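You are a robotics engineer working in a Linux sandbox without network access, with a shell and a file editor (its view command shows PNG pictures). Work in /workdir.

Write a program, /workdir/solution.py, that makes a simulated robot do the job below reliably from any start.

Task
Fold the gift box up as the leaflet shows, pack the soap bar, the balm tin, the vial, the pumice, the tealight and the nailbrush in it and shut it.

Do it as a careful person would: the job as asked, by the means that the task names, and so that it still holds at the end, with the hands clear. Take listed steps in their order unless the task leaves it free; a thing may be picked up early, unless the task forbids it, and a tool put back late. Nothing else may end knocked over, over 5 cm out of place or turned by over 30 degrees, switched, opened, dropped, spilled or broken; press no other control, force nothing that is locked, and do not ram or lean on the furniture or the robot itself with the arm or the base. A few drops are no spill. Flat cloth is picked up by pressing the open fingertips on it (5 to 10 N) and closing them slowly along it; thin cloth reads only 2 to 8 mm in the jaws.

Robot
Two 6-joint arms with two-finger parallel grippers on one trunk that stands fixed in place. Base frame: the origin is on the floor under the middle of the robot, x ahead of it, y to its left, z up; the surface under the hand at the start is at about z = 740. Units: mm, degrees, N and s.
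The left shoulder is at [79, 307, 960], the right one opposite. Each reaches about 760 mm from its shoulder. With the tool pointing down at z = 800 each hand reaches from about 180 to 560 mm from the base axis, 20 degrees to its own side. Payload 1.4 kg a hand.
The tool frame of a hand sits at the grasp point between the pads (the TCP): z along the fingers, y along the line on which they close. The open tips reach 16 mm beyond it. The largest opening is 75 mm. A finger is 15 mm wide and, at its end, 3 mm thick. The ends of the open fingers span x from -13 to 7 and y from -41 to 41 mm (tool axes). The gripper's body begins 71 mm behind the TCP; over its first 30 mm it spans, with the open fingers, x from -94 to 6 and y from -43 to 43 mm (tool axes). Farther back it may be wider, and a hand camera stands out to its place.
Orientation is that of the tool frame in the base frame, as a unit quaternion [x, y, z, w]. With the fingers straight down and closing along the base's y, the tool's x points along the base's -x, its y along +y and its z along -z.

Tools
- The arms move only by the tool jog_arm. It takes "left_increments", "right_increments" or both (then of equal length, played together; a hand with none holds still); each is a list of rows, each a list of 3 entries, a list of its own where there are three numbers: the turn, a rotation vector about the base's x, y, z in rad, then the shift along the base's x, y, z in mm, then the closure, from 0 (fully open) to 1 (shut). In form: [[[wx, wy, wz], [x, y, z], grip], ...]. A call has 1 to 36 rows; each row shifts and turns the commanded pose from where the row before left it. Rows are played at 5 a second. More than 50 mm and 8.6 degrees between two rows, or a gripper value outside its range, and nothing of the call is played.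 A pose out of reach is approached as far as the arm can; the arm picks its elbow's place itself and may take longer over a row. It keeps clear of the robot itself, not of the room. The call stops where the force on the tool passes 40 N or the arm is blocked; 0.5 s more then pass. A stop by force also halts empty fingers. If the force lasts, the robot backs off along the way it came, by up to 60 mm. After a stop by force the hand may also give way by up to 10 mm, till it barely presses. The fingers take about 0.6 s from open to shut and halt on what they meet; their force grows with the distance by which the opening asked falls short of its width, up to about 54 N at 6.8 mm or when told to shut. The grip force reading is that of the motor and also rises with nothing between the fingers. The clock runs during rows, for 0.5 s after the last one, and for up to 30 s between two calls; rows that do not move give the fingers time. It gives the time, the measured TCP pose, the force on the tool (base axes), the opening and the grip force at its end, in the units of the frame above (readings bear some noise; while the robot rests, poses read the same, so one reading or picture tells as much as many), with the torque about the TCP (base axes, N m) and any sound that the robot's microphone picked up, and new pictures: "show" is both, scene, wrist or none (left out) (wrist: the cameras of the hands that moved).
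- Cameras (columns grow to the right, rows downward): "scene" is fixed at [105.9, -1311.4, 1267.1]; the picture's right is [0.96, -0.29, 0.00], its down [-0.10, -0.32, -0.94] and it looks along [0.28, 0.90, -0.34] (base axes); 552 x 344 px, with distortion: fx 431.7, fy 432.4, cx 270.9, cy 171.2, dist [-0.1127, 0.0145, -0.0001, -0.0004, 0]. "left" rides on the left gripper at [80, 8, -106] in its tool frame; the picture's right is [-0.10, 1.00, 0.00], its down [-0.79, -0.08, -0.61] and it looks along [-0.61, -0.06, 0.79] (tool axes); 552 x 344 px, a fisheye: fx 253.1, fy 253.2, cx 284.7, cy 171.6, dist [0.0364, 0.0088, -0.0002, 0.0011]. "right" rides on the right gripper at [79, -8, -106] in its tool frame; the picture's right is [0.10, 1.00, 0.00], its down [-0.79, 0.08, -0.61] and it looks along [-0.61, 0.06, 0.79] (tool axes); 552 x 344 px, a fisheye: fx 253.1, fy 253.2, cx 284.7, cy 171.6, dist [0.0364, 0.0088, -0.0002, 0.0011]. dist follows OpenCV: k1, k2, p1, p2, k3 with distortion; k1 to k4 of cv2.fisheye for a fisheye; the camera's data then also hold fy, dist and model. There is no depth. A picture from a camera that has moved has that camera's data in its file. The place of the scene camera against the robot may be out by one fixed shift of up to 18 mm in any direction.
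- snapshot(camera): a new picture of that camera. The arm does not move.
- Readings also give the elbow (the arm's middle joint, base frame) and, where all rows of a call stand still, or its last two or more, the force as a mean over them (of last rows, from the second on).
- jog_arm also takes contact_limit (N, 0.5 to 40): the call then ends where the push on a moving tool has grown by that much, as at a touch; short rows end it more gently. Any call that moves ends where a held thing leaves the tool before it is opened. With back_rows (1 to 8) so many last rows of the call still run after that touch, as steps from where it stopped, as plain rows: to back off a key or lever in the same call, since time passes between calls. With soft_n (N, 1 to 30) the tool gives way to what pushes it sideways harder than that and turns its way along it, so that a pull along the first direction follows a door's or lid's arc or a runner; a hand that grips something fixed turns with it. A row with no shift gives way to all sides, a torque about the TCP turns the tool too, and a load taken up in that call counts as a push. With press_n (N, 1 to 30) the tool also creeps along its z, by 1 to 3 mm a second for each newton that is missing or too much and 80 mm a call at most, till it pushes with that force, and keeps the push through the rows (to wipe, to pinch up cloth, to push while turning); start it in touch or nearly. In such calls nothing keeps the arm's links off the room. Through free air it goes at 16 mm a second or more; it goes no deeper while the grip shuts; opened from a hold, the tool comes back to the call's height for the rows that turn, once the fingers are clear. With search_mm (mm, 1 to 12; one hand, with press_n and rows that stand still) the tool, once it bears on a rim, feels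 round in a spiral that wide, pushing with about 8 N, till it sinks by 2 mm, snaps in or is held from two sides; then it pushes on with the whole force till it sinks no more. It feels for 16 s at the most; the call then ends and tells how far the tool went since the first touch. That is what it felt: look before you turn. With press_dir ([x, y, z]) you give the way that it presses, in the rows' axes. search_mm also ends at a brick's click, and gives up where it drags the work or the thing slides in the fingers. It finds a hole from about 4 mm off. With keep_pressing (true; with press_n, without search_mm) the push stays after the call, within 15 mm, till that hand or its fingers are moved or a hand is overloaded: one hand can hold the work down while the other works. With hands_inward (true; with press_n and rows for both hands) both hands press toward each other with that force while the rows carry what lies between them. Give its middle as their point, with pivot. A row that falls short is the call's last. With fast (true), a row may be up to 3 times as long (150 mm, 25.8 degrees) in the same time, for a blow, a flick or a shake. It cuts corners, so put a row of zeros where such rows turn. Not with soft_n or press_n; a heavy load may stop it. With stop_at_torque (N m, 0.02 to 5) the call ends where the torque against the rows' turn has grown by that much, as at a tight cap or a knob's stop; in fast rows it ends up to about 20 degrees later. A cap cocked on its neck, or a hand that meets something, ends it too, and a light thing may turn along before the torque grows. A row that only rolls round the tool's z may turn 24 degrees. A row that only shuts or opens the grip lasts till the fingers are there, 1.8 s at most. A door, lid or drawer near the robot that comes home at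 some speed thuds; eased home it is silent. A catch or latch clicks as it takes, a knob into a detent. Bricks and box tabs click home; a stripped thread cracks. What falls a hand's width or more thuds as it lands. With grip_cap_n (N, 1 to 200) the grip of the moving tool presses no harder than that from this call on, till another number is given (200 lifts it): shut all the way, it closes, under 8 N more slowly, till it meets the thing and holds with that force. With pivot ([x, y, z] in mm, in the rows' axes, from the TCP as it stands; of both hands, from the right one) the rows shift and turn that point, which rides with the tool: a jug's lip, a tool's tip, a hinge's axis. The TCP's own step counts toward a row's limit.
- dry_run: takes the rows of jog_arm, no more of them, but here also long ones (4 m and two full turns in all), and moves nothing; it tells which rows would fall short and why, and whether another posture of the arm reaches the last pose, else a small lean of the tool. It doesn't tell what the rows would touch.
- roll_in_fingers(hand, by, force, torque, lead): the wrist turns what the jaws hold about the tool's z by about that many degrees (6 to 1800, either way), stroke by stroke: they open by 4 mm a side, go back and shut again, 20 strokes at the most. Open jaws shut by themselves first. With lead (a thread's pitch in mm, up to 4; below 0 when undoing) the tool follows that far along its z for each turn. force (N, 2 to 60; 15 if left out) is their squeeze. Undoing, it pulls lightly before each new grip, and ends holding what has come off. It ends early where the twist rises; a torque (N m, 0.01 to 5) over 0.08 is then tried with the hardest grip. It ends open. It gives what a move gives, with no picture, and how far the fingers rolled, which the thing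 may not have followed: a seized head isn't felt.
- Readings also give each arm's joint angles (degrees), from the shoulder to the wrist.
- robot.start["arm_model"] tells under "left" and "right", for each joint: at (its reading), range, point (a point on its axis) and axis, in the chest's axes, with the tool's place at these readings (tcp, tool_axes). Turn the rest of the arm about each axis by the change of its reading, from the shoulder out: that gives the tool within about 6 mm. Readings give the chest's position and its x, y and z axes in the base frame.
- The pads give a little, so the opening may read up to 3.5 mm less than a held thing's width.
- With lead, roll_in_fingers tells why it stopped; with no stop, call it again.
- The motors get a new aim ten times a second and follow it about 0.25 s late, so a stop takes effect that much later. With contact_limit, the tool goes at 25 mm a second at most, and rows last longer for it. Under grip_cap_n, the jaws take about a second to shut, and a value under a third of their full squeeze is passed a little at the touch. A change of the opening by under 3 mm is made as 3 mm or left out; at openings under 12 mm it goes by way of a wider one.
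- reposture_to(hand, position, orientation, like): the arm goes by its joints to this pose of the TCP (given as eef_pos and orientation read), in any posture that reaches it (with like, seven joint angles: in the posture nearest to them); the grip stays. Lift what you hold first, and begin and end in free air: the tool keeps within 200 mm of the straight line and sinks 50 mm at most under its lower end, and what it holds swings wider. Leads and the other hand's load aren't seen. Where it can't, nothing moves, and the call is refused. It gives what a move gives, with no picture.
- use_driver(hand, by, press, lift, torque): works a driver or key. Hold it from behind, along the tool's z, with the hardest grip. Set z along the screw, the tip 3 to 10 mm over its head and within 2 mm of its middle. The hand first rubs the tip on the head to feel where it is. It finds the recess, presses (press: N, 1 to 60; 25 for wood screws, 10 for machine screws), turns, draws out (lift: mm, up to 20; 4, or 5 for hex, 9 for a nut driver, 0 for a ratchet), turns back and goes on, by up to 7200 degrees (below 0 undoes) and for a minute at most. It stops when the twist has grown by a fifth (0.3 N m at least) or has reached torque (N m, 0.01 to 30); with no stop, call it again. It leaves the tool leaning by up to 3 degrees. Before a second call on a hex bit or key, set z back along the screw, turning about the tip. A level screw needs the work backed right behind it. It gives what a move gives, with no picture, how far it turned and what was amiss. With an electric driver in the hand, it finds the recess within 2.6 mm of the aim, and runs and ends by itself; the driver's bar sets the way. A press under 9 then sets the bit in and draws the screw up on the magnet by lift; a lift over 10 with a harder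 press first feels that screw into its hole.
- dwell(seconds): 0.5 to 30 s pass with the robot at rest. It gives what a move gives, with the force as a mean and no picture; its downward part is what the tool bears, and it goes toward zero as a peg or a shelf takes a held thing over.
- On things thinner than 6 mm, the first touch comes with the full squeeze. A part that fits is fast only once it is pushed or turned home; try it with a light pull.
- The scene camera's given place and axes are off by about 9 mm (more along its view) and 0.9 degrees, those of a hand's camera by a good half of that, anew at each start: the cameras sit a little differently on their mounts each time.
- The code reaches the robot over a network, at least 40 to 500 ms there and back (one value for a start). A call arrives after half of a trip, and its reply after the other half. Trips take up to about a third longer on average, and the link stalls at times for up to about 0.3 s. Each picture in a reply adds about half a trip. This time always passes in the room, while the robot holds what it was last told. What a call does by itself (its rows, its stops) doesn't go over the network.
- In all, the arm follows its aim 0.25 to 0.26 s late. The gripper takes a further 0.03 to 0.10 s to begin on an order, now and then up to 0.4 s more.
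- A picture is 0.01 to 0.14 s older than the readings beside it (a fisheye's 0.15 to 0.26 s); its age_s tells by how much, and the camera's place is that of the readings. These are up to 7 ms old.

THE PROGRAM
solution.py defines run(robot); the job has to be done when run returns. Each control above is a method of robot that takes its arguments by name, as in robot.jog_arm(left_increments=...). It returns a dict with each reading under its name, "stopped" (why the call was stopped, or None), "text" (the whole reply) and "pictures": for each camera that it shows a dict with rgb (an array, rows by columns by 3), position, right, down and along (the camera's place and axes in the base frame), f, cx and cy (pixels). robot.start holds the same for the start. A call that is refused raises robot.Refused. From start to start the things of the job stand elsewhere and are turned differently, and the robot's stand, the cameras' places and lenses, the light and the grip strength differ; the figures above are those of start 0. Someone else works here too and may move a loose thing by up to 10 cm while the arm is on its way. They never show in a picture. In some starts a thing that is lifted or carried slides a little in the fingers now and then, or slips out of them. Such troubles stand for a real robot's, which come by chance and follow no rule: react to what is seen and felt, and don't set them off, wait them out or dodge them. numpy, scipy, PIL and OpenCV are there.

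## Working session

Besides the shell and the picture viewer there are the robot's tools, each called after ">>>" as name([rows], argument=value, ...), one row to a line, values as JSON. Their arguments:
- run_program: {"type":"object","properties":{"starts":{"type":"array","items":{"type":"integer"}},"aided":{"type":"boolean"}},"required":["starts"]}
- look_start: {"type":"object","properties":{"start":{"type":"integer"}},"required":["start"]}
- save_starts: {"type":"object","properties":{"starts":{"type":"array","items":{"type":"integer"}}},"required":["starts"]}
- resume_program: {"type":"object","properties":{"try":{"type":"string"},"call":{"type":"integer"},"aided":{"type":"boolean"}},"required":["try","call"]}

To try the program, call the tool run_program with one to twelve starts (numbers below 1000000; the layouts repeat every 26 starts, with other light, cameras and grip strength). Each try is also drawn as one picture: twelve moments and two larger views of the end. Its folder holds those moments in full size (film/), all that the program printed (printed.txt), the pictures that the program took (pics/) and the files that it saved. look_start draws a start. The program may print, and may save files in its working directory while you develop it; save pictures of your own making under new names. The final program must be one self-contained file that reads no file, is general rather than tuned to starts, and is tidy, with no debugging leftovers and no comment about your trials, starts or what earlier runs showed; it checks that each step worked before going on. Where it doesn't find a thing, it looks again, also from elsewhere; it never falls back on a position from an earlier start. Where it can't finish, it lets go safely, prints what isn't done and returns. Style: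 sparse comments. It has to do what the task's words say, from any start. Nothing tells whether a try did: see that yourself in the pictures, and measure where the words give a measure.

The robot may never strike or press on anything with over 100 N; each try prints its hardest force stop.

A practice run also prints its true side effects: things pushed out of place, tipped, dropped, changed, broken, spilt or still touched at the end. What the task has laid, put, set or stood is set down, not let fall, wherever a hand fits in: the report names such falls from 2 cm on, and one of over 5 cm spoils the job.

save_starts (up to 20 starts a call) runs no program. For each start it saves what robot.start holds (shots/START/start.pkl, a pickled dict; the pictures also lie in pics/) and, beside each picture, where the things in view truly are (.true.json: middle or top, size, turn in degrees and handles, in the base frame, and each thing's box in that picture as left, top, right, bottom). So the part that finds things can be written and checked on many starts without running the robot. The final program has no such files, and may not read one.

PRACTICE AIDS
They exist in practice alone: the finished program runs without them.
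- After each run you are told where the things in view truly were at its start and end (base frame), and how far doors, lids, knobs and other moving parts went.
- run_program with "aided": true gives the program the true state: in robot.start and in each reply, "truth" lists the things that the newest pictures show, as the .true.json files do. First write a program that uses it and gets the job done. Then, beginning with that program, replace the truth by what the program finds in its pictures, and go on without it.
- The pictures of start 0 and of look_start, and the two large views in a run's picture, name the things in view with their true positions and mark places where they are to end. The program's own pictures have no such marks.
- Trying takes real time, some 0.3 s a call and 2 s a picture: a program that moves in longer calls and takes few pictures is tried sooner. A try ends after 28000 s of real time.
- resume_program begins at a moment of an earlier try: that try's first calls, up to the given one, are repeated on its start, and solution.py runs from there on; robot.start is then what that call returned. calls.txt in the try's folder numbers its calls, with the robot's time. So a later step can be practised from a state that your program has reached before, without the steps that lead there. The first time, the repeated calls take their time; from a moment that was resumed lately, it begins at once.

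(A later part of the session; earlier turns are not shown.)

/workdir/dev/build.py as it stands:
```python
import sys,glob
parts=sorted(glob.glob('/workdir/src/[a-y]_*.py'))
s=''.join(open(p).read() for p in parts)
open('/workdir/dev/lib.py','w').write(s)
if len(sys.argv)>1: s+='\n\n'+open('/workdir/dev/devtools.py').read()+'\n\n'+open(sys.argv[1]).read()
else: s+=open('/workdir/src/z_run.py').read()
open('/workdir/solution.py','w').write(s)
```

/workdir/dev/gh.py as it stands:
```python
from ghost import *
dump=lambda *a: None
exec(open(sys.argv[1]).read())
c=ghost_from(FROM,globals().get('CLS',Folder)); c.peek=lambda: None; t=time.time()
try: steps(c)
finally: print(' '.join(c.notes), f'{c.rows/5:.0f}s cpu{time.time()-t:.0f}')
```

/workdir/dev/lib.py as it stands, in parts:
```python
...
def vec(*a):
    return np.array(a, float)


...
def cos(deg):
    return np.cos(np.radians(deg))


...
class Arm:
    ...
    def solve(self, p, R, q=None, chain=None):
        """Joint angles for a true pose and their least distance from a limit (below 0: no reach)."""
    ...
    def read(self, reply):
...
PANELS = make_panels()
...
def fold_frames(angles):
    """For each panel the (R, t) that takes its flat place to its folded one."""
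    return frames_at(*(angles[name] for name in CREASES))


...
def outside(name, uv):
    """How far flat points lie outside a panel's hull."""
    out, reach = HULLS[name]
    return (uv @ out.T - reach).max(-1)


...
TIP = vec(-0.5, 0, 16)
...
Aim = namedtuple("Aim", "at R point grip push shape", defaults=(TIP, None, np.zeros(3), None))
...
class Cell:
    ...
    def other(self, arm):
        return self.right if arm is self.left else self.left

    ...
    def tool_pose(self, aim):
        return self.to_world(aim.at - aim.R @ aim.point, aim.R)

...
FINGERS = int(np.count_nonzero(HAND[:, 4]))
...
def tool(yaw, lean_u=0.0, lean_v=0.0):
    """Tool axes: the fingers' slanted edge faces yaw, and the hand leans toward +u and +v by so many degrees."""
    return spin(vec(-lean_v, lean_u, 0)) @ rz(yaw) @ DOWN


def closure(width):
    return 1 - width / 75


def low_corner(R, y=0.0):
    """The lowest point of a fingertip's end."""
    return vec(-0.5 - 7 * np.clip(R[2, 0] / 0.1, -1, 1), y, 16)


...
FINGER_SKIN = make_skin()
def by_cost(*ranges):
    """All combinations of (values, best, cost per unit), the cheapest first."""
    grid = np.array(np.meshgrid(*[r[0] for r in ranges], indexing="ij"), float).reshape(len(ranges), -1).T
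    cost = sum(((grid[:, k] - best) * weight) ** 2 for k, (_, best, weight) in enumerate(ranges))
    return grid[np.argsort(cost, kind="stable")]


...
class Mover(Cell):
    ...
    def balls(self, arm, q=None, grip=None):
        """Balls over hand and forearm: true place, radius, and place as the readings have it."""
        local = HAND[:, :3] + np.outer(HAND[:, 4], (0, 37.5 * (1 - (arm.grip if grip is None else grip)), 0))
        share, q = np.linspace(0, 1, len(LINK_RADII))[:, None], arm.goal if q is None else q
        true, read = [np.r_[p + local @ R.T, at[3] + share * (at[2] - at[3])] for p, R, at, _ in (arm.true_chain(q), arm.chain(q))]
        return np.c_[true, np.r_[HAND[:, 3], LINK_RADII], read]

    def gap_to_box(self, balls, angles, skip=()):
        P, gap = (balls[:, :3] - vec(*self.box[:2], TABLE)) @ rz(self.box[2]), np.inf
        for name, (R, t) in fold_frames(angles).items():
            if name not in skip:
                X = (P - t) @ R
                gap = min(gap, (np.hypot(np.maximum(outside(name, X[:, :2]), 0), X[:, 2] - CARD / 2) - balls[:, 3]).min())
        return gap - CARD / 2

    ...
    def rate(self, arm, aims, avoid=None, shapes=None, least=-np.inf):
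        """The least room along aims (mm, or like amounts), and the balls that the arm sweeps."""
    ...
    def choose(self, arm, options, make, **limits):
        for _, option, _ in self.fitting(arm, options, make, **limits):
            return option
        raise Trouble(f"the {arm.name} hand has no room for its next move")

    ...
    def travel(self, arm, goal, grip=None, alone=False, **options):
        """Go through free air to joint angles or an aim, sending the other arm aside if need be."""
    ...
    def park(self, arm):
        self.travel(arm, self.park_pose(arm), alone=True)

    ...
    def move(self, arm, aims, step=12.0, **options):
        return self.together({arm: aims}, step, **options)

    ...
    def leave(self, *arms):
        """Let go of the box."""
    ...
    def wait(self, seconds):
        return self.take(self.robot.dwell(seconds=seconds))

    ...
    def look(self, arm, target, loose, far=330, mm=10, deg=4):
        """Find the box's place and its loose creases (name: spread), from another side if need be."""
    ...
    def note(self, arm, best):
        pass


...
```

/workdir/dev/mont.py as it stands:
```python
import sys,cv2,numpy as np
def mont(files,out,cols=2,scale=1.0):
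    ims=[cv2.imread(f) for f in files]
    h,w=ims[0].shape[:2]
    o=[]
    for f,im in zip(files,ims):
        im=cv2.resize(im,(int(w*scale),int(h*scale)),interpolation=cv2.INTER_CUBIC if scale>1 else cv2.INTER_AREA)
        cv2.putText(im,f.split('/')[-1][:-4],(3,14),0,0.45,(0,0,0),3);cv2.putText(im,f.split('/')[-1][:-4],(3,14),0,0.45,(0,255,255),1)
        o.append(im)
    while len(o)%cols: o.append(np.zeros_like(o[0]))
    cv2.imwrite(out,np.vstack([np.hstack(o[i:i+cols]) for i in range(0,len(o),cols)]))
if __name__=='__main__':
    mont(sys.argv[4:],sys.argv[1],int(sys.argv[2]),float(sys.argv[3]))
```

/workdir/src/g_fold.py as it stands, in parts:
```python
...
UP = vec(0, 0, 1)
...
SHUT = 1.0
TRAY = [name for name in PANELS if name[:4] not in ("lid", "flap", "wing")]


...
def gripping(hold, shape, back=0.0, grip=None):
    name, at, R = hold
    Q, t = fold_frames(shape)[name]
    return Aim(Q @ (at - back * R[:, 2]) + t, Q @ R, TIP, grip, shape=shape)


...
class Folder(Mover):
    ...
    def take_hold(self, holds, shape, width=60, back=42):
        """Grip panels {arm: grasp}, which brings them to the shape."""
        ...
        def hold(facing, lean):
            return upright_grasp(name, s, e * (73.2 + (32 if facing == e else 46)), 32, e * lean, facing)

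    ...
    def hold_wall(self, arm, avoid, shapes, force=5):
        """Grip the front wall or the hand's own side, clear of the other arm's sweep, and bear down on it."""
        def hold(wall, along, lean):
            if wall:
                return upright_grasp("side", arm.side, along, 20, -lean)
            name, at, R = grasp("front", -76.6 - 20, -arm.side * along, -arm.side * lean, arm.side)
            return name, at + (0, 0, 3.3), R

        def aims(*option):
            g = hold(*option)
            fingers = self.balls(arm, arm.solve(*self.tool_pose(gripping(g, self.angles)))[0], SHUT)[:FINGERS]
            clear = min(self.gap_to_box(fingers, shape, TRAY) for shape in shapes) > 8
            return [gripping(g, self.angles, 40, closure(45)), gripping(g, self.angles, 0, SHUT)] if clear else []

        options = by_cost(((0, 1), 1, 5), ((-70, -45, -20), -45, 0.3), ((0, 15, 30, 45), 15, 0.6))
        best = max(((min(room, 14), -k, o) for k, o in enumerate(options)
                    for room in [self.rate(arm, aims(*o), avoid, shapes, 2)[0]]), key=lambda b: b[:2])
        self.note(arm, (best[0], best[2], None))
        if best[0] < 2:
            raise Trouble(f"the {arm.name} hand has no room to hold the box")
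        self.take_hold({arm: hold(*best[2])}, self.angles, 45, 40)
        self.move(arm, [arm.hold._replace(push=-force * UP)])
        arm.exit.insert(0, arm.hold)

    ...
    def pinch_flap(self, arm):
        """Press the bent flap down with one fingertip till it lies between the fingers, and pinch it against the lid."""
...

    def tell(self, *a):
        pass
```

>>> resume_program(try="033_start1", call=219, aided=true)

```text
start 1: the program ran to its end; ended at 719 s after 63 calls; force stops 0; side effects: none; picture: runs/034_start1/film.png
truly, at the start (base frame, mm): gift box middle [362.0, -56.0, 741.0], turned -97.0 degrees; soap bar middle [357.0, 182.0, 757.0], turned -96.0 degrees; gift box inside top [364.0, -56.0, 743.0], turned -97.0 degrees; balm tin middle [440.0, 167.0, 757.0], turned -110.0 degrees; vial middle [524.0, 151.0, 757.0], turned -103.0 degrees; pumice middle [339.0, -346.0, 757.0], turned 59.0 degrees; tealight middle [418.0, -379.0, 756.0], turned 67.0 degrees; nailbrush middle [496.0, -413.0, 757.0], turned 73.0 degrees; yellow t-shirt middle [492.0, 481.0, 773.0], its own corners (two of the hem, then the upper outer ends) [[507.0, 525.0, 741.0], [512.0, 470.0, 741.0], [511.0, 382.0, 741.0], [441.0, 526.0, 741.0]], the middle of its top edge [490.0, 451.0, 797.0], 19% lying open; muslin middle [504.0, -653.0, 754.0], its own corners [[494.0, -583.0, 741.0], [440.0, -628.0, 741.0], [534.0, -691.0, 767.0], [579.0, -621.0, 741.0]], 22% lying open; brush board middle [418.0, -379.0, 744.0], turned 67.0 degrees; soap board middle [440.0, 167.0, 744.0], turned -100.0 degrees; gift box left front ear middle [276.0, 86.0, 741.0], turned to -0.0 degrees (shut 90.0, open 0.0); gift box left side middle [378.0,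 74.0, 741.0], turned to 0.0 degrees (shut 90.0, open 0.0)
truly, at the end (base frame, mm): gift box middle [376.0, -109.0, 741.0], turned -96.0 degrees; soap bar middle [357.0, 182.0, 757.0], turned -96.0 degrees; gift box inside top [378.0, -109.0, 743.0], turned -96.0 degrees; balm tin middle [440.0, 167.0, 757.0], turned -110.0 degrees; vial middle [524.0, 151.0, 757.0], turned -103.0 degrees; pumice middle [339.0, -346.0, 757.0], turned 59.0 degrees; tealight middle [418.0, -379.0, 756.0], turned 67.0 degrees; nailbrush middle [496.0, -413.0, 757.0], turned 73.0 degrees; gift box left lid wing middle [535.0, -21.0, 841.0], turned to 84.3 degrees (shut 90.0, open 0.0); gift box lid flap middle [574.0, -129.0, 899.0], turned to 65.6 degrees (shut 90.0, open 0.0); gift box lid middle [537.0, -125.0, 827.0], turned to 10.3 degrees (shut 90.0, open 0.0); gift box left back ear middle [457.0, -38.0, 765.0], turned to 89.7 degrees (shut 90.0, open 0.0); gift box left side middle [387.0, -4.0, 766.0], turned to 91.3 degrees (shut 90.0, open 0.0); gift box wall top middle [303.0, -102.0, 791.0], turned to 81.0 degrees (shut 90.0, open 0.0); gift box back wall middle [472.0, -119.0, 757.0], turned to 39.1 degrees (shut 90.0, open 0.0); gift box right lid wing middle [514.0, -227.0, 841.0], turned to 84.1 degrees (shut 90.0, open 0.0)
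truly, parts that move: gift box left front ear turns from 90 (shut) to 0 (open) degrees: -0 at the start, -0 to 90 on the way, 89.6 at the end; gift box left side turns from 90 (shut) to 0 (open) degrees: 0 at the start, 0 to 91.3 on the way, 91.3 at the end; gift box right side turns from 90 (shut) to 0 (open) degrees: 88.5 at the start, 88.5 to 88.8 on the way, 88.8 at the end; gift box right front ear turns from 90 (shut) to 0 (open) degrees: 89.9 at the start, 89.6 to 89.9 on the way, 89.6 at the end; gift box left back ear turns from 90 (shut) to 0 (open) degrees: 89.3 at the start, 89.3 to 90.1 on the way, 89.7 at the end; gift box right back ear turns from 90 (shut) to 0 (open) degrees: 90.1 at the start, 89.9 to 90.1 on the way, 90 at the end; gift box wall top turns from 90 (shut) to 0 (open) degrees: 78.4 at the start, 78.4 to 81.1 on the way, 81 at the end; gift box inner wall turns from 90 (shut) to 0 (open) degrees: 100.6 at the start, 98 to 100.7 on the way, 98 at the end
 plan left [40, 20] None 6
 plan right [0, -70, 45] None 14
caught t572 l tip[69,131,157] lag[3,1,1] P[-0.5,0.2,0.3] w1.8 box[342. -64.  -6.] 
held t585 l tip[51,77,154] lag[-0,-2,1] P[0.6,0.7,-2.2] w2.1 box[342. -63.  -5.] z742.0 tilt1 wingL=145 flap=-5 lid=21
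off t594 wingL=84 lid=12
   >> 17 taken
 saw 5 right [347.9 -62.1  -5.1] [ 3.2  0.2 -0.3] n210 0.83 back=42±1.3(41) lid=11±1.6(12) wingL=89±1.7(84)
CHECKPOINT wings call 236
 plan right [135, 35, 0, 1, 115, 48] None 10
 plan left [0, -70, 45] None 12
caught t623 r tip[15,-35,195] lag[1,0,1] P[0.3,-0.5,-1.9] w2.1 box[345. -64.  -5.] z742.0 tilt1 flap=1 lid=23
held t637 r tip[197,-33,138] lag[1,2,-1] P[-1.0,-0.1,1.6] w2.1 box[346. -64.  -5.] flap=132 lid=15
off t644 flap=77 lid=13
   >> 37 taken
 saw 6 left [351.3 -59.2  -5.2] [ 2.6  2.1 -0.4] n303 0.95 back=39±1.0(38) lid=10±1.3(12) flap=78±1.0(77)
CHECKPOINT bentflap call 256
 plan right [-35, 1, 32] None 15
 plan left [0, -70, 45] None 13
flap 0 t674 r tip[191,-38,158] lag[-1,-3,-7] P[-0.2,0.5,1.2] w39.8 box[ 367. -118.   -3.] sideL=91 inner=98
flap 1 t676 r tip[166,-39,151] lag[-26,-4,-15] P[0.2,0.0,-2.4] w40.0 box[ 355. -117.   -4.] flap=81
flap 2 t679 r tip[119,-38,165] lag[-24,-3,-23] P[-0.6,-0.3,0.0] w40.0 box[ 335. -117.   -2.] flap=86
flap 3 t682 r tip[73,-38,176] lag[-17,-3,-20] P[-0.5,-0.1,-0.8] w40.0 box[ 333. -116.   -1.] flap=88 lid=15
flap 4 t685 r tip[30,-39,175] lag[-9,-4,-15] P[-0.4,0.4,-1.6] w40.0 box[ 332. -115.   -1.] flap=94 lid=18
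flap 5 t688 r tip[-9,-38,161] lag[0,-3,-8] P[-0.2,0.5,-2.0] w40.0 flap=104 lid=21
flap 6 t689 r tip[-7,-38,158] lag[-0,-3,-8] P[0.9,0.3,-4.3] w37.2 flap=110
flap 7 t690 r tip[12,-36,144] lag[1,-1,-16] P[0.7,-0.1,-1.7] w34.1 box[ 332. -114.   -1.] lid=12 back=42
flap 8 t692 r tip[18,-36,129] lag[-1,-1,-17] P[0.4,-0.1,-1.1] w31.2 
flap 9 t693 r tip[25,-35,128] lag[-1,0,-6] P[-0.0,0.1,0.1] w31.2 
flap 10 t694 r tip[34,-33,137] lag[-0,2,-2] P[-0.1,-0.1,0.4] w10.7 flap=77
off t709 box[ 376. -109.   -6.] flap=66 lid=10
   >> 63 taken
 saw 7 left [ 382.2 -105.9   -5.7] [2.5 1.5 0. ] n308 0.91 back=39±1.0(39) lid=10±1.3(10) flap=67±0.9(66)
CHECKPOINT flap call 282
```

```bash
cd /workdir && ls runs/034_start1/film | tr '\n' ' '; sed -n 256,268p runs/034_start1/calls.txt | tr '\n' ' '; python dev/mont.py tmp/m.png 2 1 runs/034_start1/saw6.png runs/034_start1/film/0[789]_*.png
```

```text
00_415s.png 01_437s.png 02_460s.png 03_489s.png 04_516s.png 05_544s.png 06_579s.png 07_610s.png 08_643s.png 09_679s.png 10_716s.png 11_719s.png 256 655.2 s snapshot 257 660.0 s jog_arm 258 663.7 s jog_arm 259 667.0 s jog_arm 260 668.8 s jog_arm 261 671.1 s jog_arm 262 672.1 s jog_arm 263 674.1 s jog_arm 264 675.6 s jog_arm 265 678.6 s jog_arm 266 681.6 s jog_arm 267 684.6 s jog_arm 268 687.6 s jog_arm 
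```

View /workdir/tmp/m.png

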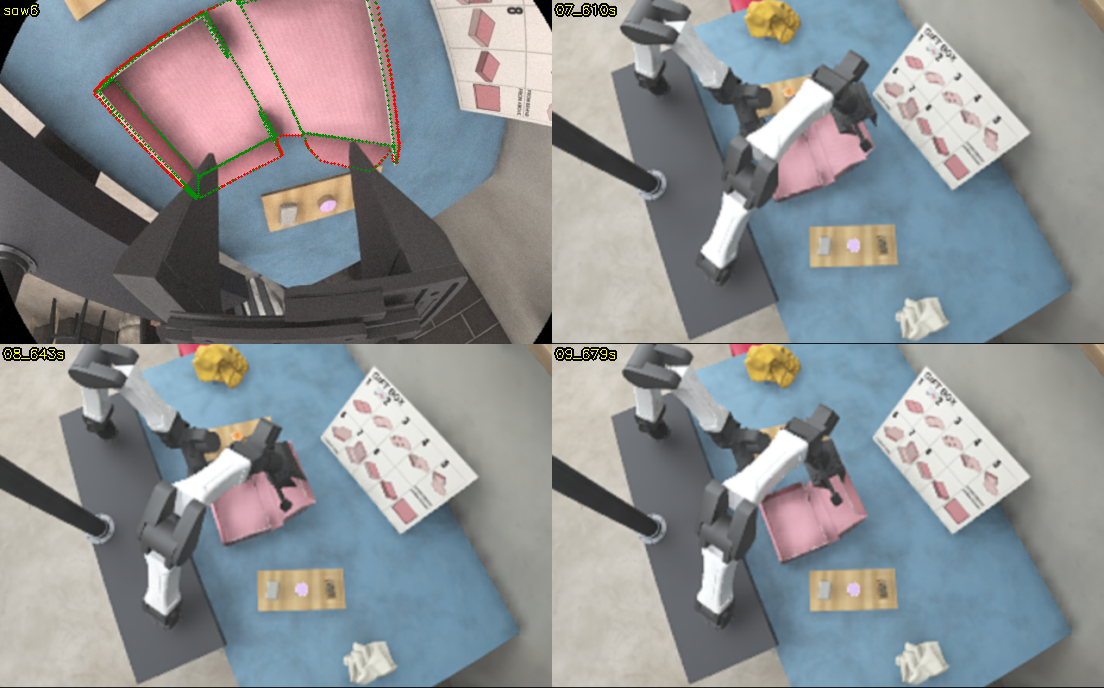

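```bash
cd /workdir && python - <<'EOF'
s=open('src/g_fold.py').read()
a=s.index("        def aims(*option):\n            g = hold(*option)"); b=s.index("        options = by_cost(((0, 1), 1, 5)")
s=s[:a]+'''        def aims(*option):
            g = hold(*option)
            fingers = self.balls(arm, arm.solve(*self.tool_pose(gripping(g, self.angles)))[0], closure(45))[:FINGERS]
            held = ("floor", g[0]) if option[0] else ("floor", "front", "top", "inner", "fearL", "fearR")
            clear = min(self.gap_to_box(fingers, shape, held) for shape in shapes) > 6
            return [gripping(g, self.angles, 44 / cos(option[2]), closure(45)), gripping(g, self.angles, 0, SHUT)] if clear else []

'''+s[b:]
s=s.replace("((-70, -45, -20), -45, 0.3), ((0, 15, 30, 45), 15, 0.6))","((-75, -60, -45, -30, -15), -45, 0.3), ((0, 15, 30, 45), 15, 0.6))")
s=s.replace("self.take_hold({arm: hold(*best[2])}, self.angles, 45, 40)","self.take_hold({arm: hold(*best[2])}, self.angles, 45, 44 / cos(best[2][2]))")
s=s.replace('''TRAY = [name for name in PANELS if name[:4] not in ("lid", "flap", "wing")]\n''','')
open('src/g_fold.py','w').write(s)
EOF
cat > dev/e8.py <<'EOF'
def steps(c):
    L, R = c.left, c.right
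    c.pinch_flap(R); c.leave(L)
    c.look(L, vec(110, 0, 90), {'back': 12, 'lid': 10, 'flap': 15})
    dump(c, 'flap')
FROM = '/workdir/runs/034_start1/bentflap.state'
EOF
python dev/build.py dev/e8.py && cd dev && python gh.py e8.py 2>&1 | tail -8
```

```text
r[-35,1,32]15 l[0,-45,45]10 59s cpu1
```

>>> resume_program(try="034_start1", call=256, aided=true)

```text
start 1: the program ran to its end; ended at 722 s after 27 calls; force stops 0; side effects: none; picture: runs/035_start1/film.png
truly, at the start (base frame, mm): gift box middle [362.0, -56.0, 741.0], turned -97.0 degrees; soap bar middle [357.0, 182.0, 757.0], turned -96.0 degrees; gift box inside top [364.0, -56.0, 743.0], turned -97.0 degrees; balm tin middle [440.0, 167.0, 757.0], turned -110.0 degrees; vial middle [524.0, 151.0, 757.0], turned -103.0 degrees; pumice middle [339.0, -346.0, 757.0], turned 59.0 degrees; tealight middle [418.0, -379.0, 756.0], turned 67.0 degrees; nailbrush middle [496.0, -413.0, 757.0], turned 73.0 degrees; yellow t-shirt middle [492.0, 481.0, 773.0], its own corners (two of the hem, then the upper outer ends) [[507.0, 525.0, 741.0], [512.0, 470.0, 741.0], [511.0, 382.0, 741.0], [441.0, 526.0, 741.0]], the middle of its top edge [490.0, 451.0, 797.0], 19% lying open; muslin middle [504.0, -653.0, 754.0], its own corners [[494.0, -583.0, 741.0], [440.0, -628.0, 741.0], [534.0, -691.0, 767.0], [579.0, -621.0, 741.0]], 22% lying open; brush board middle [418.0, -379.0, 744.0], turned 67.0 degrees; soap board middle [440.0, 167.0, 744.0], turned -100.0 degrees; gift box left front ear middle [276.0, 86.0, 741.0], turned to -0.0 degrees (shut 90.0, open 0.0); gift box left side middle [378.0, 74.0, 741.0], turned to 0.0 degrees (shut 90.0, open 0.0)
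truly, at the end (base frame, mm): gift box middle [343.0, -65.0, 741.0], turned -96.0 degrees; soap bar middle [357.0, 182.0, 757.0], turned -96.0 degrees; gift box inside top [345.0, -65.0, 743.0], turned -96.0 degrees; balm tin middle [440.0, 167.0, 757.0], turned -110.0 degrees; vial middle [524.0, 151.0, 757.0], turned -103.0 degrees; pumice middle [339.0, -346.0, 757.0], turned 59.0 degrees; tealight middle [418.0, -379.0, 756.0], turned 67.0 degrees; nailbrush middle [496.0, -413.0, 757.0], turned 73.0 degrees; gift box lid flap middle [525.0, -83.0, 900.0], turned to 90.7 degrees (shut 90.0, open 0.0); gift box left lid wing middle [496.0, 24.0, 845.0], turned to 84.3 degrees (shut 90.0, open 0.0); gift box lid middle [499.0, -80.0, 831.0], turned to 12.0 degrees (shut 90.0, open 0.0); gift box right lid wing middle [475.0, -183.0, 845.0], turned to 84.1 degrees (shut 90.0, open 0.0); gift box left back ear middle [424.0, 7.0, 766.0], turned to 90.1 degrees (shut 90.0, open 0.0); gift box back wall middle [438.0, -74.0, 758.0], turned to 41.1 degrees (shut 90.0, open 0.0); gift box left side middle [354.0, 42.0, 766.0], turned to 88.9 degrees (shut 90.0, open 0.0); gift box right back ear middle [408.0, -151.0, 766.0], turned to 90.1 degrees (shut 90.0, open 0.0)
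truly, parts that move: gift box left front ear turns from 90 (shut) to 0 (open) degrees: -0 at the start, -0 to 89.8 on the way, 89.6 at the end; gift box left side turns from 90 (shut) to 0 (open) degrees: 0 at the start, 0 to 88.9 on the way, 88.9 at the end; gift box right front ear turns from 90 (shut) to 0 (open) degrees: 89.6 at the start, 89.6 to 89.6 on the way, 89.6 at the end; gift box right side turns from 90 (shut) to 0 (open) degrees: 88.7 at the start, 88.7 to 88.8 on the way, 88.8 at the end; gift box wall top turns from 90 (shut) to 0 (open) degrees: 80.5 at the start, 80.5 to 81.9 on the way, 81.4 at the end; gift box inner wall turns from 90 (shut) to 0 (open) degrees: 98.6 at the start, 97.6 to 99.5 on the way, 97.6 at the end; gift box front wall turns from 90 (shut) to 0 (open) degrees: 89.5 at the start, 89.5 to 90.2 on the way, 89.5 at the end; gift box right back ear turns from 90 (shut) to 0 (open) degrees: 90 at the start, 89.9 to 90.1 on the way, 90.1 at the end
 plan right [-35, 1, 32] None 15
 plan left [0, -45, 45] None 10
flap 0 t674 r tip[195,-38,162] lag[3,-3,-4] P[-1.9,0.3,1.3] w39.8 box[346. -63.  -5.] flap=89 top=81
flap 1 t675 r tip[175,-38,159] lag[-17,-3,-6] P[-0.9,-0.1,-2.9] w39.8 flap=110 lid=15
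flap 2 t678 r tip[127,-37,174] lag[-16,-2,-14] P[-1.1,-0.0,-2.6] w39.8 flap=117 lid=19
flap 3 t681 r tip[77,-37,181] lag[-13,-2,-15] P[-0.5,0.0,-2.5] w39.8 flap=114 lid=21
flap 4 t684 r tip[30,-37,176] lag[-9,-2,-13] P[0.1,0.1,-2.0] w39.8 flap=108 lid=24
flap 5 t687 r tip[-11,-36,160] lag[-2,-1,-9] P[0.3,0.2,-2.0] w40.0 flap=103
flap 6 t688 r tip[-9,-36,155] lag[-2,-1,-11] P[0.8,0.0,-3.3] w36.9 flap=110 lid=26
flap 7 t690 r tip[11,-36,149] lag[-0,-1,-12] P[1.0,0.2,-3.3] w33.5 flap=128 lid=29
flap 8 t692 r tip[22,-35,137] lag[3,0,-10] P[1.0,0.3,-4.2] w30.9 flap=136
flap 9 t693 r tip[28,-34,136] lag[2,1,2] P[0.7,0.4,-3.0] w30.9 lid=27
   >> 17 stopped in row 4 (right hand): the held thing left the tool; the commanded pose is now the measured one
flap 10 t697 r tip[34,-36,137] lag[-0,-1,-1] P[-1.2,0.5,1.8] w11.2 box[344. -66.  -6.] z745.0 tilt2 flap=168 lid=22
off t712 box[343. -66.  -6.] z743.0 tilt1 flap=91 lid=12
   >> 27 taken
 saw 7 left [349.1 -61.4  -5.7] [2.4 1.9 0. ] n311 0.94 back=41±0.9(41) lid=11±1.3(12) flap=89±1.7(91)
CHECKPOINT flap call 283
```

```bash
cd /workdir && python - <<'EOF'
s=open('src/g_fold.py').read()
b=s.index("    def tell(self")
s=s[:b]+'''    def shut_lid(self, arm):
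        """Draw the lid over with a finger behind it, and press it home."""
        start = self.angles["back"] + self.angles["lid"]

        def push(a, f, v, yaw, pitch, lean_v, gap=0):
            back = np.interp(a, (start, 110, 180), (self.angles["back"], 76, 90))
            shape = self.shape(back=back, lid=a - back)
            R = tool(yaw, np.interp(a, (110, 165), (-pitch, -10)), arm.side * lean_v * np.interp(a, (110, 165), (1, 0)))
            Q, t = fold_frames(shape)["lid"]
            at = Q @ vec(248, v, 0) + t
            X = (at + FINGER_SKIN @ R.T - t) @ Q
            at = at - Q[:, 2] * (X[outside("lid", X[:, :2]) < 1.5, 2].max() + gap)
            return Aim(at, R, TIP, SHUT, f * Q[:, 2] - np.interp(a, (90, 120), (0, 1)) * UP, shape)

        def outline(*pose):
            behind = push(start, 0, *pose, gap=10)
            return [behind._replace(at=behind.at + 50 * UP), behind, *[push(a, 2, *pose) for a in (70, 95, 120, 150)], push(180, 15, *pose)]

        pose = self.choose(arm, by_cost((arm.side * vec(0, 20), 0, 0.3), ((-90, -45, 0, 45, 90), 0, 0.1), ((5, 15, 25), 10, 1), ((0, 20), 0, 0.5)), outline)
        aims = outline(*pose)
        self.note(arm, (self.rate(arm, aims)[0], pose, None))
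        self.leave(self.other(arm))
        self.travel(arm, aims[0])
        self.hold_wall(self.other(arm), self.rate(arm, aims[:5])[1], [aims[4].shape])
        self.move(arm, [aims[1]] + [push(a, 2, *pose) for a in np.linspace(start, 120, 8)], 9, rest=1)
        self.tell("120", arm)
        self.angles.update(aims[4].shape)
        self.park(self.other(arm))
        self.tell("alone", arm)
        for a, f in ((130, 2), (140, 2), (150, 2), (158, 2), (164, 2), (170, 3), (175, 4), (180, 5), (180, 10), (180, 15)):
            self.move(arm, [push(a, f, *pose)], 5, rest=1)
            self.tell(f"{a} {f}", arm)
        self.wait(5)
        end = push(180, 0, *pose)
        self.angles.update(back=90, lid=90)
        for h in (0, 10, 60):
            self.move(arm, [end._replace(at=end.at + h * UP)], 5, rest=3)
            self.tell(f"off {h}", arm)

'''+s[b:]
open('src/g_fold.py','w').write(s)
EOF
cat > dev/e8.py <<'EOF'
def steps(c):
    L, R = c.left, c.right
    c.shut_lid(R)
    c.wait(20); c.tell('later')
    c.look(R, vec(0, 0, 40), {'back': 5, 'lid': 10}, 280)
    dump(c, 'shut')
FROM = '/workdir/runs/035_start1/flap.state'
EOF
python dev/build.py dev/e8.py && cd dev && python gh.py e8.py 2>&1 | tail -8
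```

```text
         ~~~~~^^^
  File "<string>", line 3, in steps
  File "/workdir/dev/lib.py", line 1445, in shut_lid
    self.hold_wall(self.other(arm), self.rate(arm, aims[:5])[1], [aims[4].shape])
    ~~~~~~~~~~~~~~^^^^^^^^^^^^^^^^^^^^^^^^^^^^^^^^^^^^^^^^^^^^^^^^^^^^^^^^^^^^^^^
  File "/workdir/dev/lib.py", line 1286, in hold_wall
    raise Trouble(f"the {arm.name} hand has no room to hold the box")
lib.Trouble: the left hand has no room to hold the box
```

```bash
cd /workdir && python - <<'EOF'
s=open('src/g_fold.py').read()
a=s.index("    def shut_lid(self"); b=s.index("    def tell(self")
s=s[:a]+'''    def shut_lid(self, arm):
        """Draw the lid over with the fingers laid across its ridge, and press it home."""
        start = self.angles["back"] + self.angles["lid"]

        def push(a, f, pitch, gap=0):
            back = np.interp(a, (start, 105, 135, 180), (self.angles["back"], 72, 85, 90))
            shape, lean = self.shape(back=back, lid=a - back), np.interp(a, (90 + pitch, 170), (pitch, 12))
            Q, t = fold_frames(shape)["lid"]
            over, R = 20 * (a > 90 + pitch), tool(0, -lean)
            along = np.interp(a, (start, start + 18, 100, 130), (1.5, 3.5, 3, 0))
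            return Aim(Q @ vec(270.5 - over, 0, 0) + t + gap * UP, R, vec(7, 0, over - 4), SHUT, f * Q[:, 2] - along * Q[:, 0] * (gap == 0), shape)

        def outline(pitch):
            return [push(start, 0, pitch, 45), *[push(a, 2, pitch) for a in (start, 70, 95, 120, 150)], push(180, 15, pitch)]

        pitch, = self.choose(arm, by_cost(((35, 40, 45, 50), 42, 1)), outline)
        aims = outline(pitch)
        self.note(arm, (self.rate(arm, aims)[0], [pitch], None))
        self.park(self.other(arm))
        self.travel(arm, aims[0])
        self.move(arm, [push(start, 0, pitch, 8)], 9)
        self.move(arm, [push(start, 0, pitch)], 4, rest=1)
        self.tell("on", arm, aims[1].point)
        for a in (70, 90, 110, 125):
            self.move(arm, [push(b, np.interp(b - start, (0, 25), (0, 1.5)), pitch) for b in (a - 10, a)], 7, rest=1)
            self.tell(f"{a}", arm, aims[1].point)
        for a, f in ((135, 2), (143, 2), (150, 2), (158, 2), (164, 2), (170, 3), (175, 4), (180, 5), (180, 10), (180, 15)):
            self.move(arm, [push(a, f, pitch)], 5, rest=1)
            self.tell(f"{a} {f}", arm, push(a, f, pitch).point)
        self.wait(5)
        self.angles.update(back=90, lid=90)
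        for h in (0, 10, 60):
            self.move(arm, [push(180, 0, pitch, h)], 5, rest=3)
            self.tell(f"off {h}", arm)

'''+s[b:]
open('src/g_fold.py','w').write(s)
EOF
python dev/build.py dev/e8.py && cd dev && python gh.py e8.py 2>&1 | tail -3
```

```text
r[40]27 67s cpu1
```

>>> resume_program(try="035_start1", call=283, aided=true)

```text
start 1: the program ran to its end; ended at 757 s after 18 calls; force stops 0; side effects: gift box flap is still touched; picture: runs/036_start1/film.png
truly, at the start (base frame, mm): gift box middle [362.0, -56.0, 741.0], turned -97.0 degrees; soap bar middle [357.0, 182.0, 757.0], turned -96.0 degrees; gift box inside top [364.0, -56.0, 743.0], turned -97.0 degrees; balm tin middle [440.0, 167.0, 757.0], turned -110.0 degrees; vial middle [524.0, 151.0, 757.0], turned -103.0 degrees; pumice middle [339.0, -346.0, 757.0], turned 59.0 degrees; tealight middle [418.0, -379.0, 756.0], turned 67.0 degrees; nailbrush middle [496.0, -413.0, 757.0], turned 73.0 degrees; yellow t-shirt middle [492.0, 481.0, 773.0], its own corners (two of the hem, then the upper outer ends) [[507.0, 525.0, 741.0], [512.0, 470.0, 741.0], [511.0, 382.0, 741.0], [441.0, 526.0, 741.0]], the middle of its top edge [490.0, 451.0, 797.0], 19% lying open; muslin middle [504.0, -653.0, 754.0], its own corners [[494.0, -583.0, 741.0], [440.0, -628.0, 741.0], [534.0, -691.0, 767.0], [579.0, -621.0, 741.0]], 22% lying open; brush board middle [418.0, -379.0, 744.0], turned 67.0 degrees; soap board middle [440.0, 167.0, 744.0], turned -100.0 degrees; gift box left front ear middle [276.0, 86.0, 741.0], turned to -0.0 degrees (shut 90.0, open 0.0); gift box left side middle [378.0, 74.0, 741.0], turned to 0.0 degrees (shut 90.0, open 0.0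)
truly, at the end (base frame, mm): gift box middle [162.0, -42.0, 741.0], turned -94.0 degrees; soap bar middle [357.0, 182.0, 757.0], turned -96.0 degrees; gift box inside top [163.0, -42.0, 743.0], turned -94.0 degrees; balm tin middle [440.0, 167.0, 757.0], turned -110.0 degrees; vial middle [524.0, 151.0, 757.0], turned -103.0 degrees; pumice middle [339.0, -346.0, 757.0], turned 59.0 degrees; tealight middle [418.0, -379.0, 756.0], turned 67.0 degrees; nailbrush middle [496.0, -413.0, 757.0], turned 73.0 degrees; gift box lid flap middle [398.0, -57.0, 831.0], turned to 101.7 degrees (shut 90.0, open 0.0); gift box lid middle [349.0, -54.0, 781.0], turned to 25.0 degrees (shut 90.0, open 0.0); gift box left lid wing middle [349.0, 51.0, 798.0], turned to 84.3 degrees (shut 90.0, open 0.0); gift box right lid wing middle [336.0, -157.0, 798.0], turned to 84.1 degrees (shut 90.0, open 0.0); gift box back wall middle [263.0, -48.0, 743.0], turned to 4.6 degrees (shut 90.0, open 0.0); gift box left back ear middle [240.0, 33.0, 766.0], turned to 89.7 degrees (shut 90.0, open 0.0); gift box right back ear middle [230.0, -126.0, 766.0], turned to 90.0 degrees (shut 90.0, open 0.0); soap board middle [440.0, 167.0, 744.0], turned -100.0 degrees
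truly, parts that move: gift box left front ear turns from 90 (shut) to 0 (open) degrees: -0 at the start, -0 to 89.8 on the way, 89.6 at the end; gift box left side turns from 90 (shut) to 0 (open) degrees: 0 at the start, 0 to 88.9 on the way, 88.9 at the end; gift box lid flap turns from 90 (shut) to 0 (open) degrees: 77 at the start, 77 to 170.2 on the way, 101.7 at the end; gift box left lid wing turns from 90 (shut) to 0 (open) degrees: 84.3 at the start, 84.3 to 84.3 on the way, 84.3 at the end; gift box lid turns from 90 (shut) to 0 (open) degrees: 12.3 at the start, 11.8 to 58.3 on the way, 25 at the end; gift box right lid wing turns from 90 (shut) to 0 (open) degrees: 84.2 at the start, 84.1 to 84.2 on the way, 84.1 at the end; gift box left back ear turns from 90 (shut) to 0 (open) degrees: 90 at the start, 89.7 to 90.1 on the way, 89.7 at the end; gift box back wall turns from 90 (shut) to 0 (open) degrees: 37.9 at the start, 0 to 46.9 on the way, 4.6 at the end
 plan right [40] None 27
on t732 r tip[196,0,144] lag[-7,0,-4] P[-0.6,-0.4,-0.9] w0.0 box[332. -64.  -6.] back=38
70 t735 r tip[139,-4,155] lag[-19,-4,-21] P[-1.2,-0.5,0.5] w0.0 box[286. -60.  -7.] back=42
90 t737 r tip[84,-5,172] lag[-16,-5,-18] P[-0.2,-0.2,-0.1] w0.0 box[251. -56.  -8.] back=47
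110 t740 r tip[36,-2,176] lag[-7,-2,-9] P[-0.5,-0.2,-0.7] w0.0 box[208. -52.  -7.] 
125 t742 r tip[-1,-1,167] lag[-4,-1,-3] P[-0.2,0.1,-1.5] w0.0 box[159. -46.  -7.] back=42
135 2 t745 r tip[7,-0,152] lag[13,-0,12] P[-2.7,1.1,-5.4] w0.0 lid=16
143 2 t746 r tip[10,0,148] lag[28,0,21] P[-4.4,1.9,-6.4] w0.0 flap=93 lid=19 back=37
150 2 t748 r tip[13,1,142] lag[41,1,27] P[-5.6,2.7,-8.5] w0.0 box[158. -46.  -7.] lid=26 back=30
158 2 t749 r tip[17,1,128] lag[53,1,29] P[-7.0,3.3,-8.7] w0.0 box[158. -46.  -6.] flap=94 lid=42 back=14
164 2 t751 r tip[14,4,117] lag[55,4,31] P[-6.2,3.5,-10.8] w0.0 box[159. -45.  -6.] lid=58 back=0
170 3 t752 r tip[26,6,108] lag[71,6,34] P[-8.3,3.7,-11.6] w0.0 box[158. -44.  -6.] lid=52
175 4 t753 r tip[36,14,99] lag[83,14,35] P[-10.0,3.7,-10.6] w0.0 box[159. -42.  -4.] flap=98 lid=47
180 5 t755 r tip[45,18,89] lag[93,18,37] P[-11.4,3.3,-9.7] w0.0 box[159. -42.  -3.] flap=105 lid=42
180 10 t756 r tip[49,17,84] lag[97,17,31] P[-12.1,2.9,-10.4] w0.0 flap=108 lid=39
   >> 18 stops so far: 1 | stopped in row 2 (right hand): the arm was blocked (hand on something outside); the commanded pose is now the measured one
TROUBLE a move was stopped: stopped in row 2 (right hand): the arm was blocked (hand on something outside); the commanded pose is now the measured one
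```

```bash
cd /workdir && python - <<'EOF'
s=open('src/g_fold.py').read()
s=s.replace('''        self.park(self.other(arm))
        self.travel(arm, aims[0])
        self.move(arm, [push(start, 0, pitch, 8)], 9)
''','''        self.travel(arm, aims[0])
        self.back_up(self.other(arm), self.rate(arm, aims)[1], [aim.shape for aim in aims])
        self.move(arm, [push(start, 0, pitch, 8)], 9)
''')
s=s.replace('''    def shut_lid(self''','''    def back_up(self, arm, avoid, shapes):
        """Plant the fingertips on the table before the front wall, so that the box cannot slide."""
        def aims(v, yaw, lean_u, lean_v):
            R = tool(arm.side * yaw, lean_u, arm.side * lean_v)
            skin, tip = FINGER_SKIN @ R.T, low_corner(R)
            skin = skin - R @ (tip - TIP)
            at = vec(-79 - skin[skin[:, 2] < 54, 0].max(), arm.side * v, 0)
            return [Aim(at + (-8, 0, 65), R, tip, SHUT), Aim(at + (-8, 0, 6), R, tip), Aim(at + 3 * UP, R, tip), Aim(at, R, tip, push=-10 * UP)]

        options = by_cost(((15, 35, 55), 15, 0.5), ((-110, -90, -70), -90, 0.3), ((-20, -10, 0), -10, 0.5), ((15, 30, 45), 30, 0.5))
        option = self.choose(arm, options, aims, avoid=avoid, shapes=shapes)
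        down = aims(*option)
        self.note(arm, (self.rate(arm, down, avoid, shapes)[0], option, None))
        self.travel(arm, down[0], alone=True)
        self.move(arm, down[1:], 7, rest=1)
        arm.exit = down[2::-1]

    def shut_lid(self''')
open('src/g_fold.py','w').write(s)
EOF
sed -i 's/c.wait(20); c.tell/c.leave(L); c.wait(20); c.tell/' dev/e8.py
python dev/build.py dev/e8.py && cd dev && python gh.py e8.py 2>&1 | tail -3
```

```text
r[40]27 l[55,-110,0,45]4 78s cpu2
```

```bash
cd /workdir; wc -l src/*.py dev/devtools.py dev/ghost.py; cat dev/e8.py
```

```text
  121 src/a_geom.py
  107 src/b_arm.py
   77 src/c_box.py
  229 src/d_see.py
  163 src/e_cell.py
  346 src/f_moves.py
  432 src/g_fold.py
  126 dev/devtools.py
   39 dev/ghost.py
 1640 total
def steps(c):
    L, R = c.left, c.right
    c.shut_lid(R)
    c.leave(L); c.wait(20); c.tell('later')
    c.look(R, vec(0, 0, 40), {'back': 5, 'lid': 10}, 280)
    dump(c, 'shut')
FROM = '/workdir/runs/035_start1/flap.state'
```

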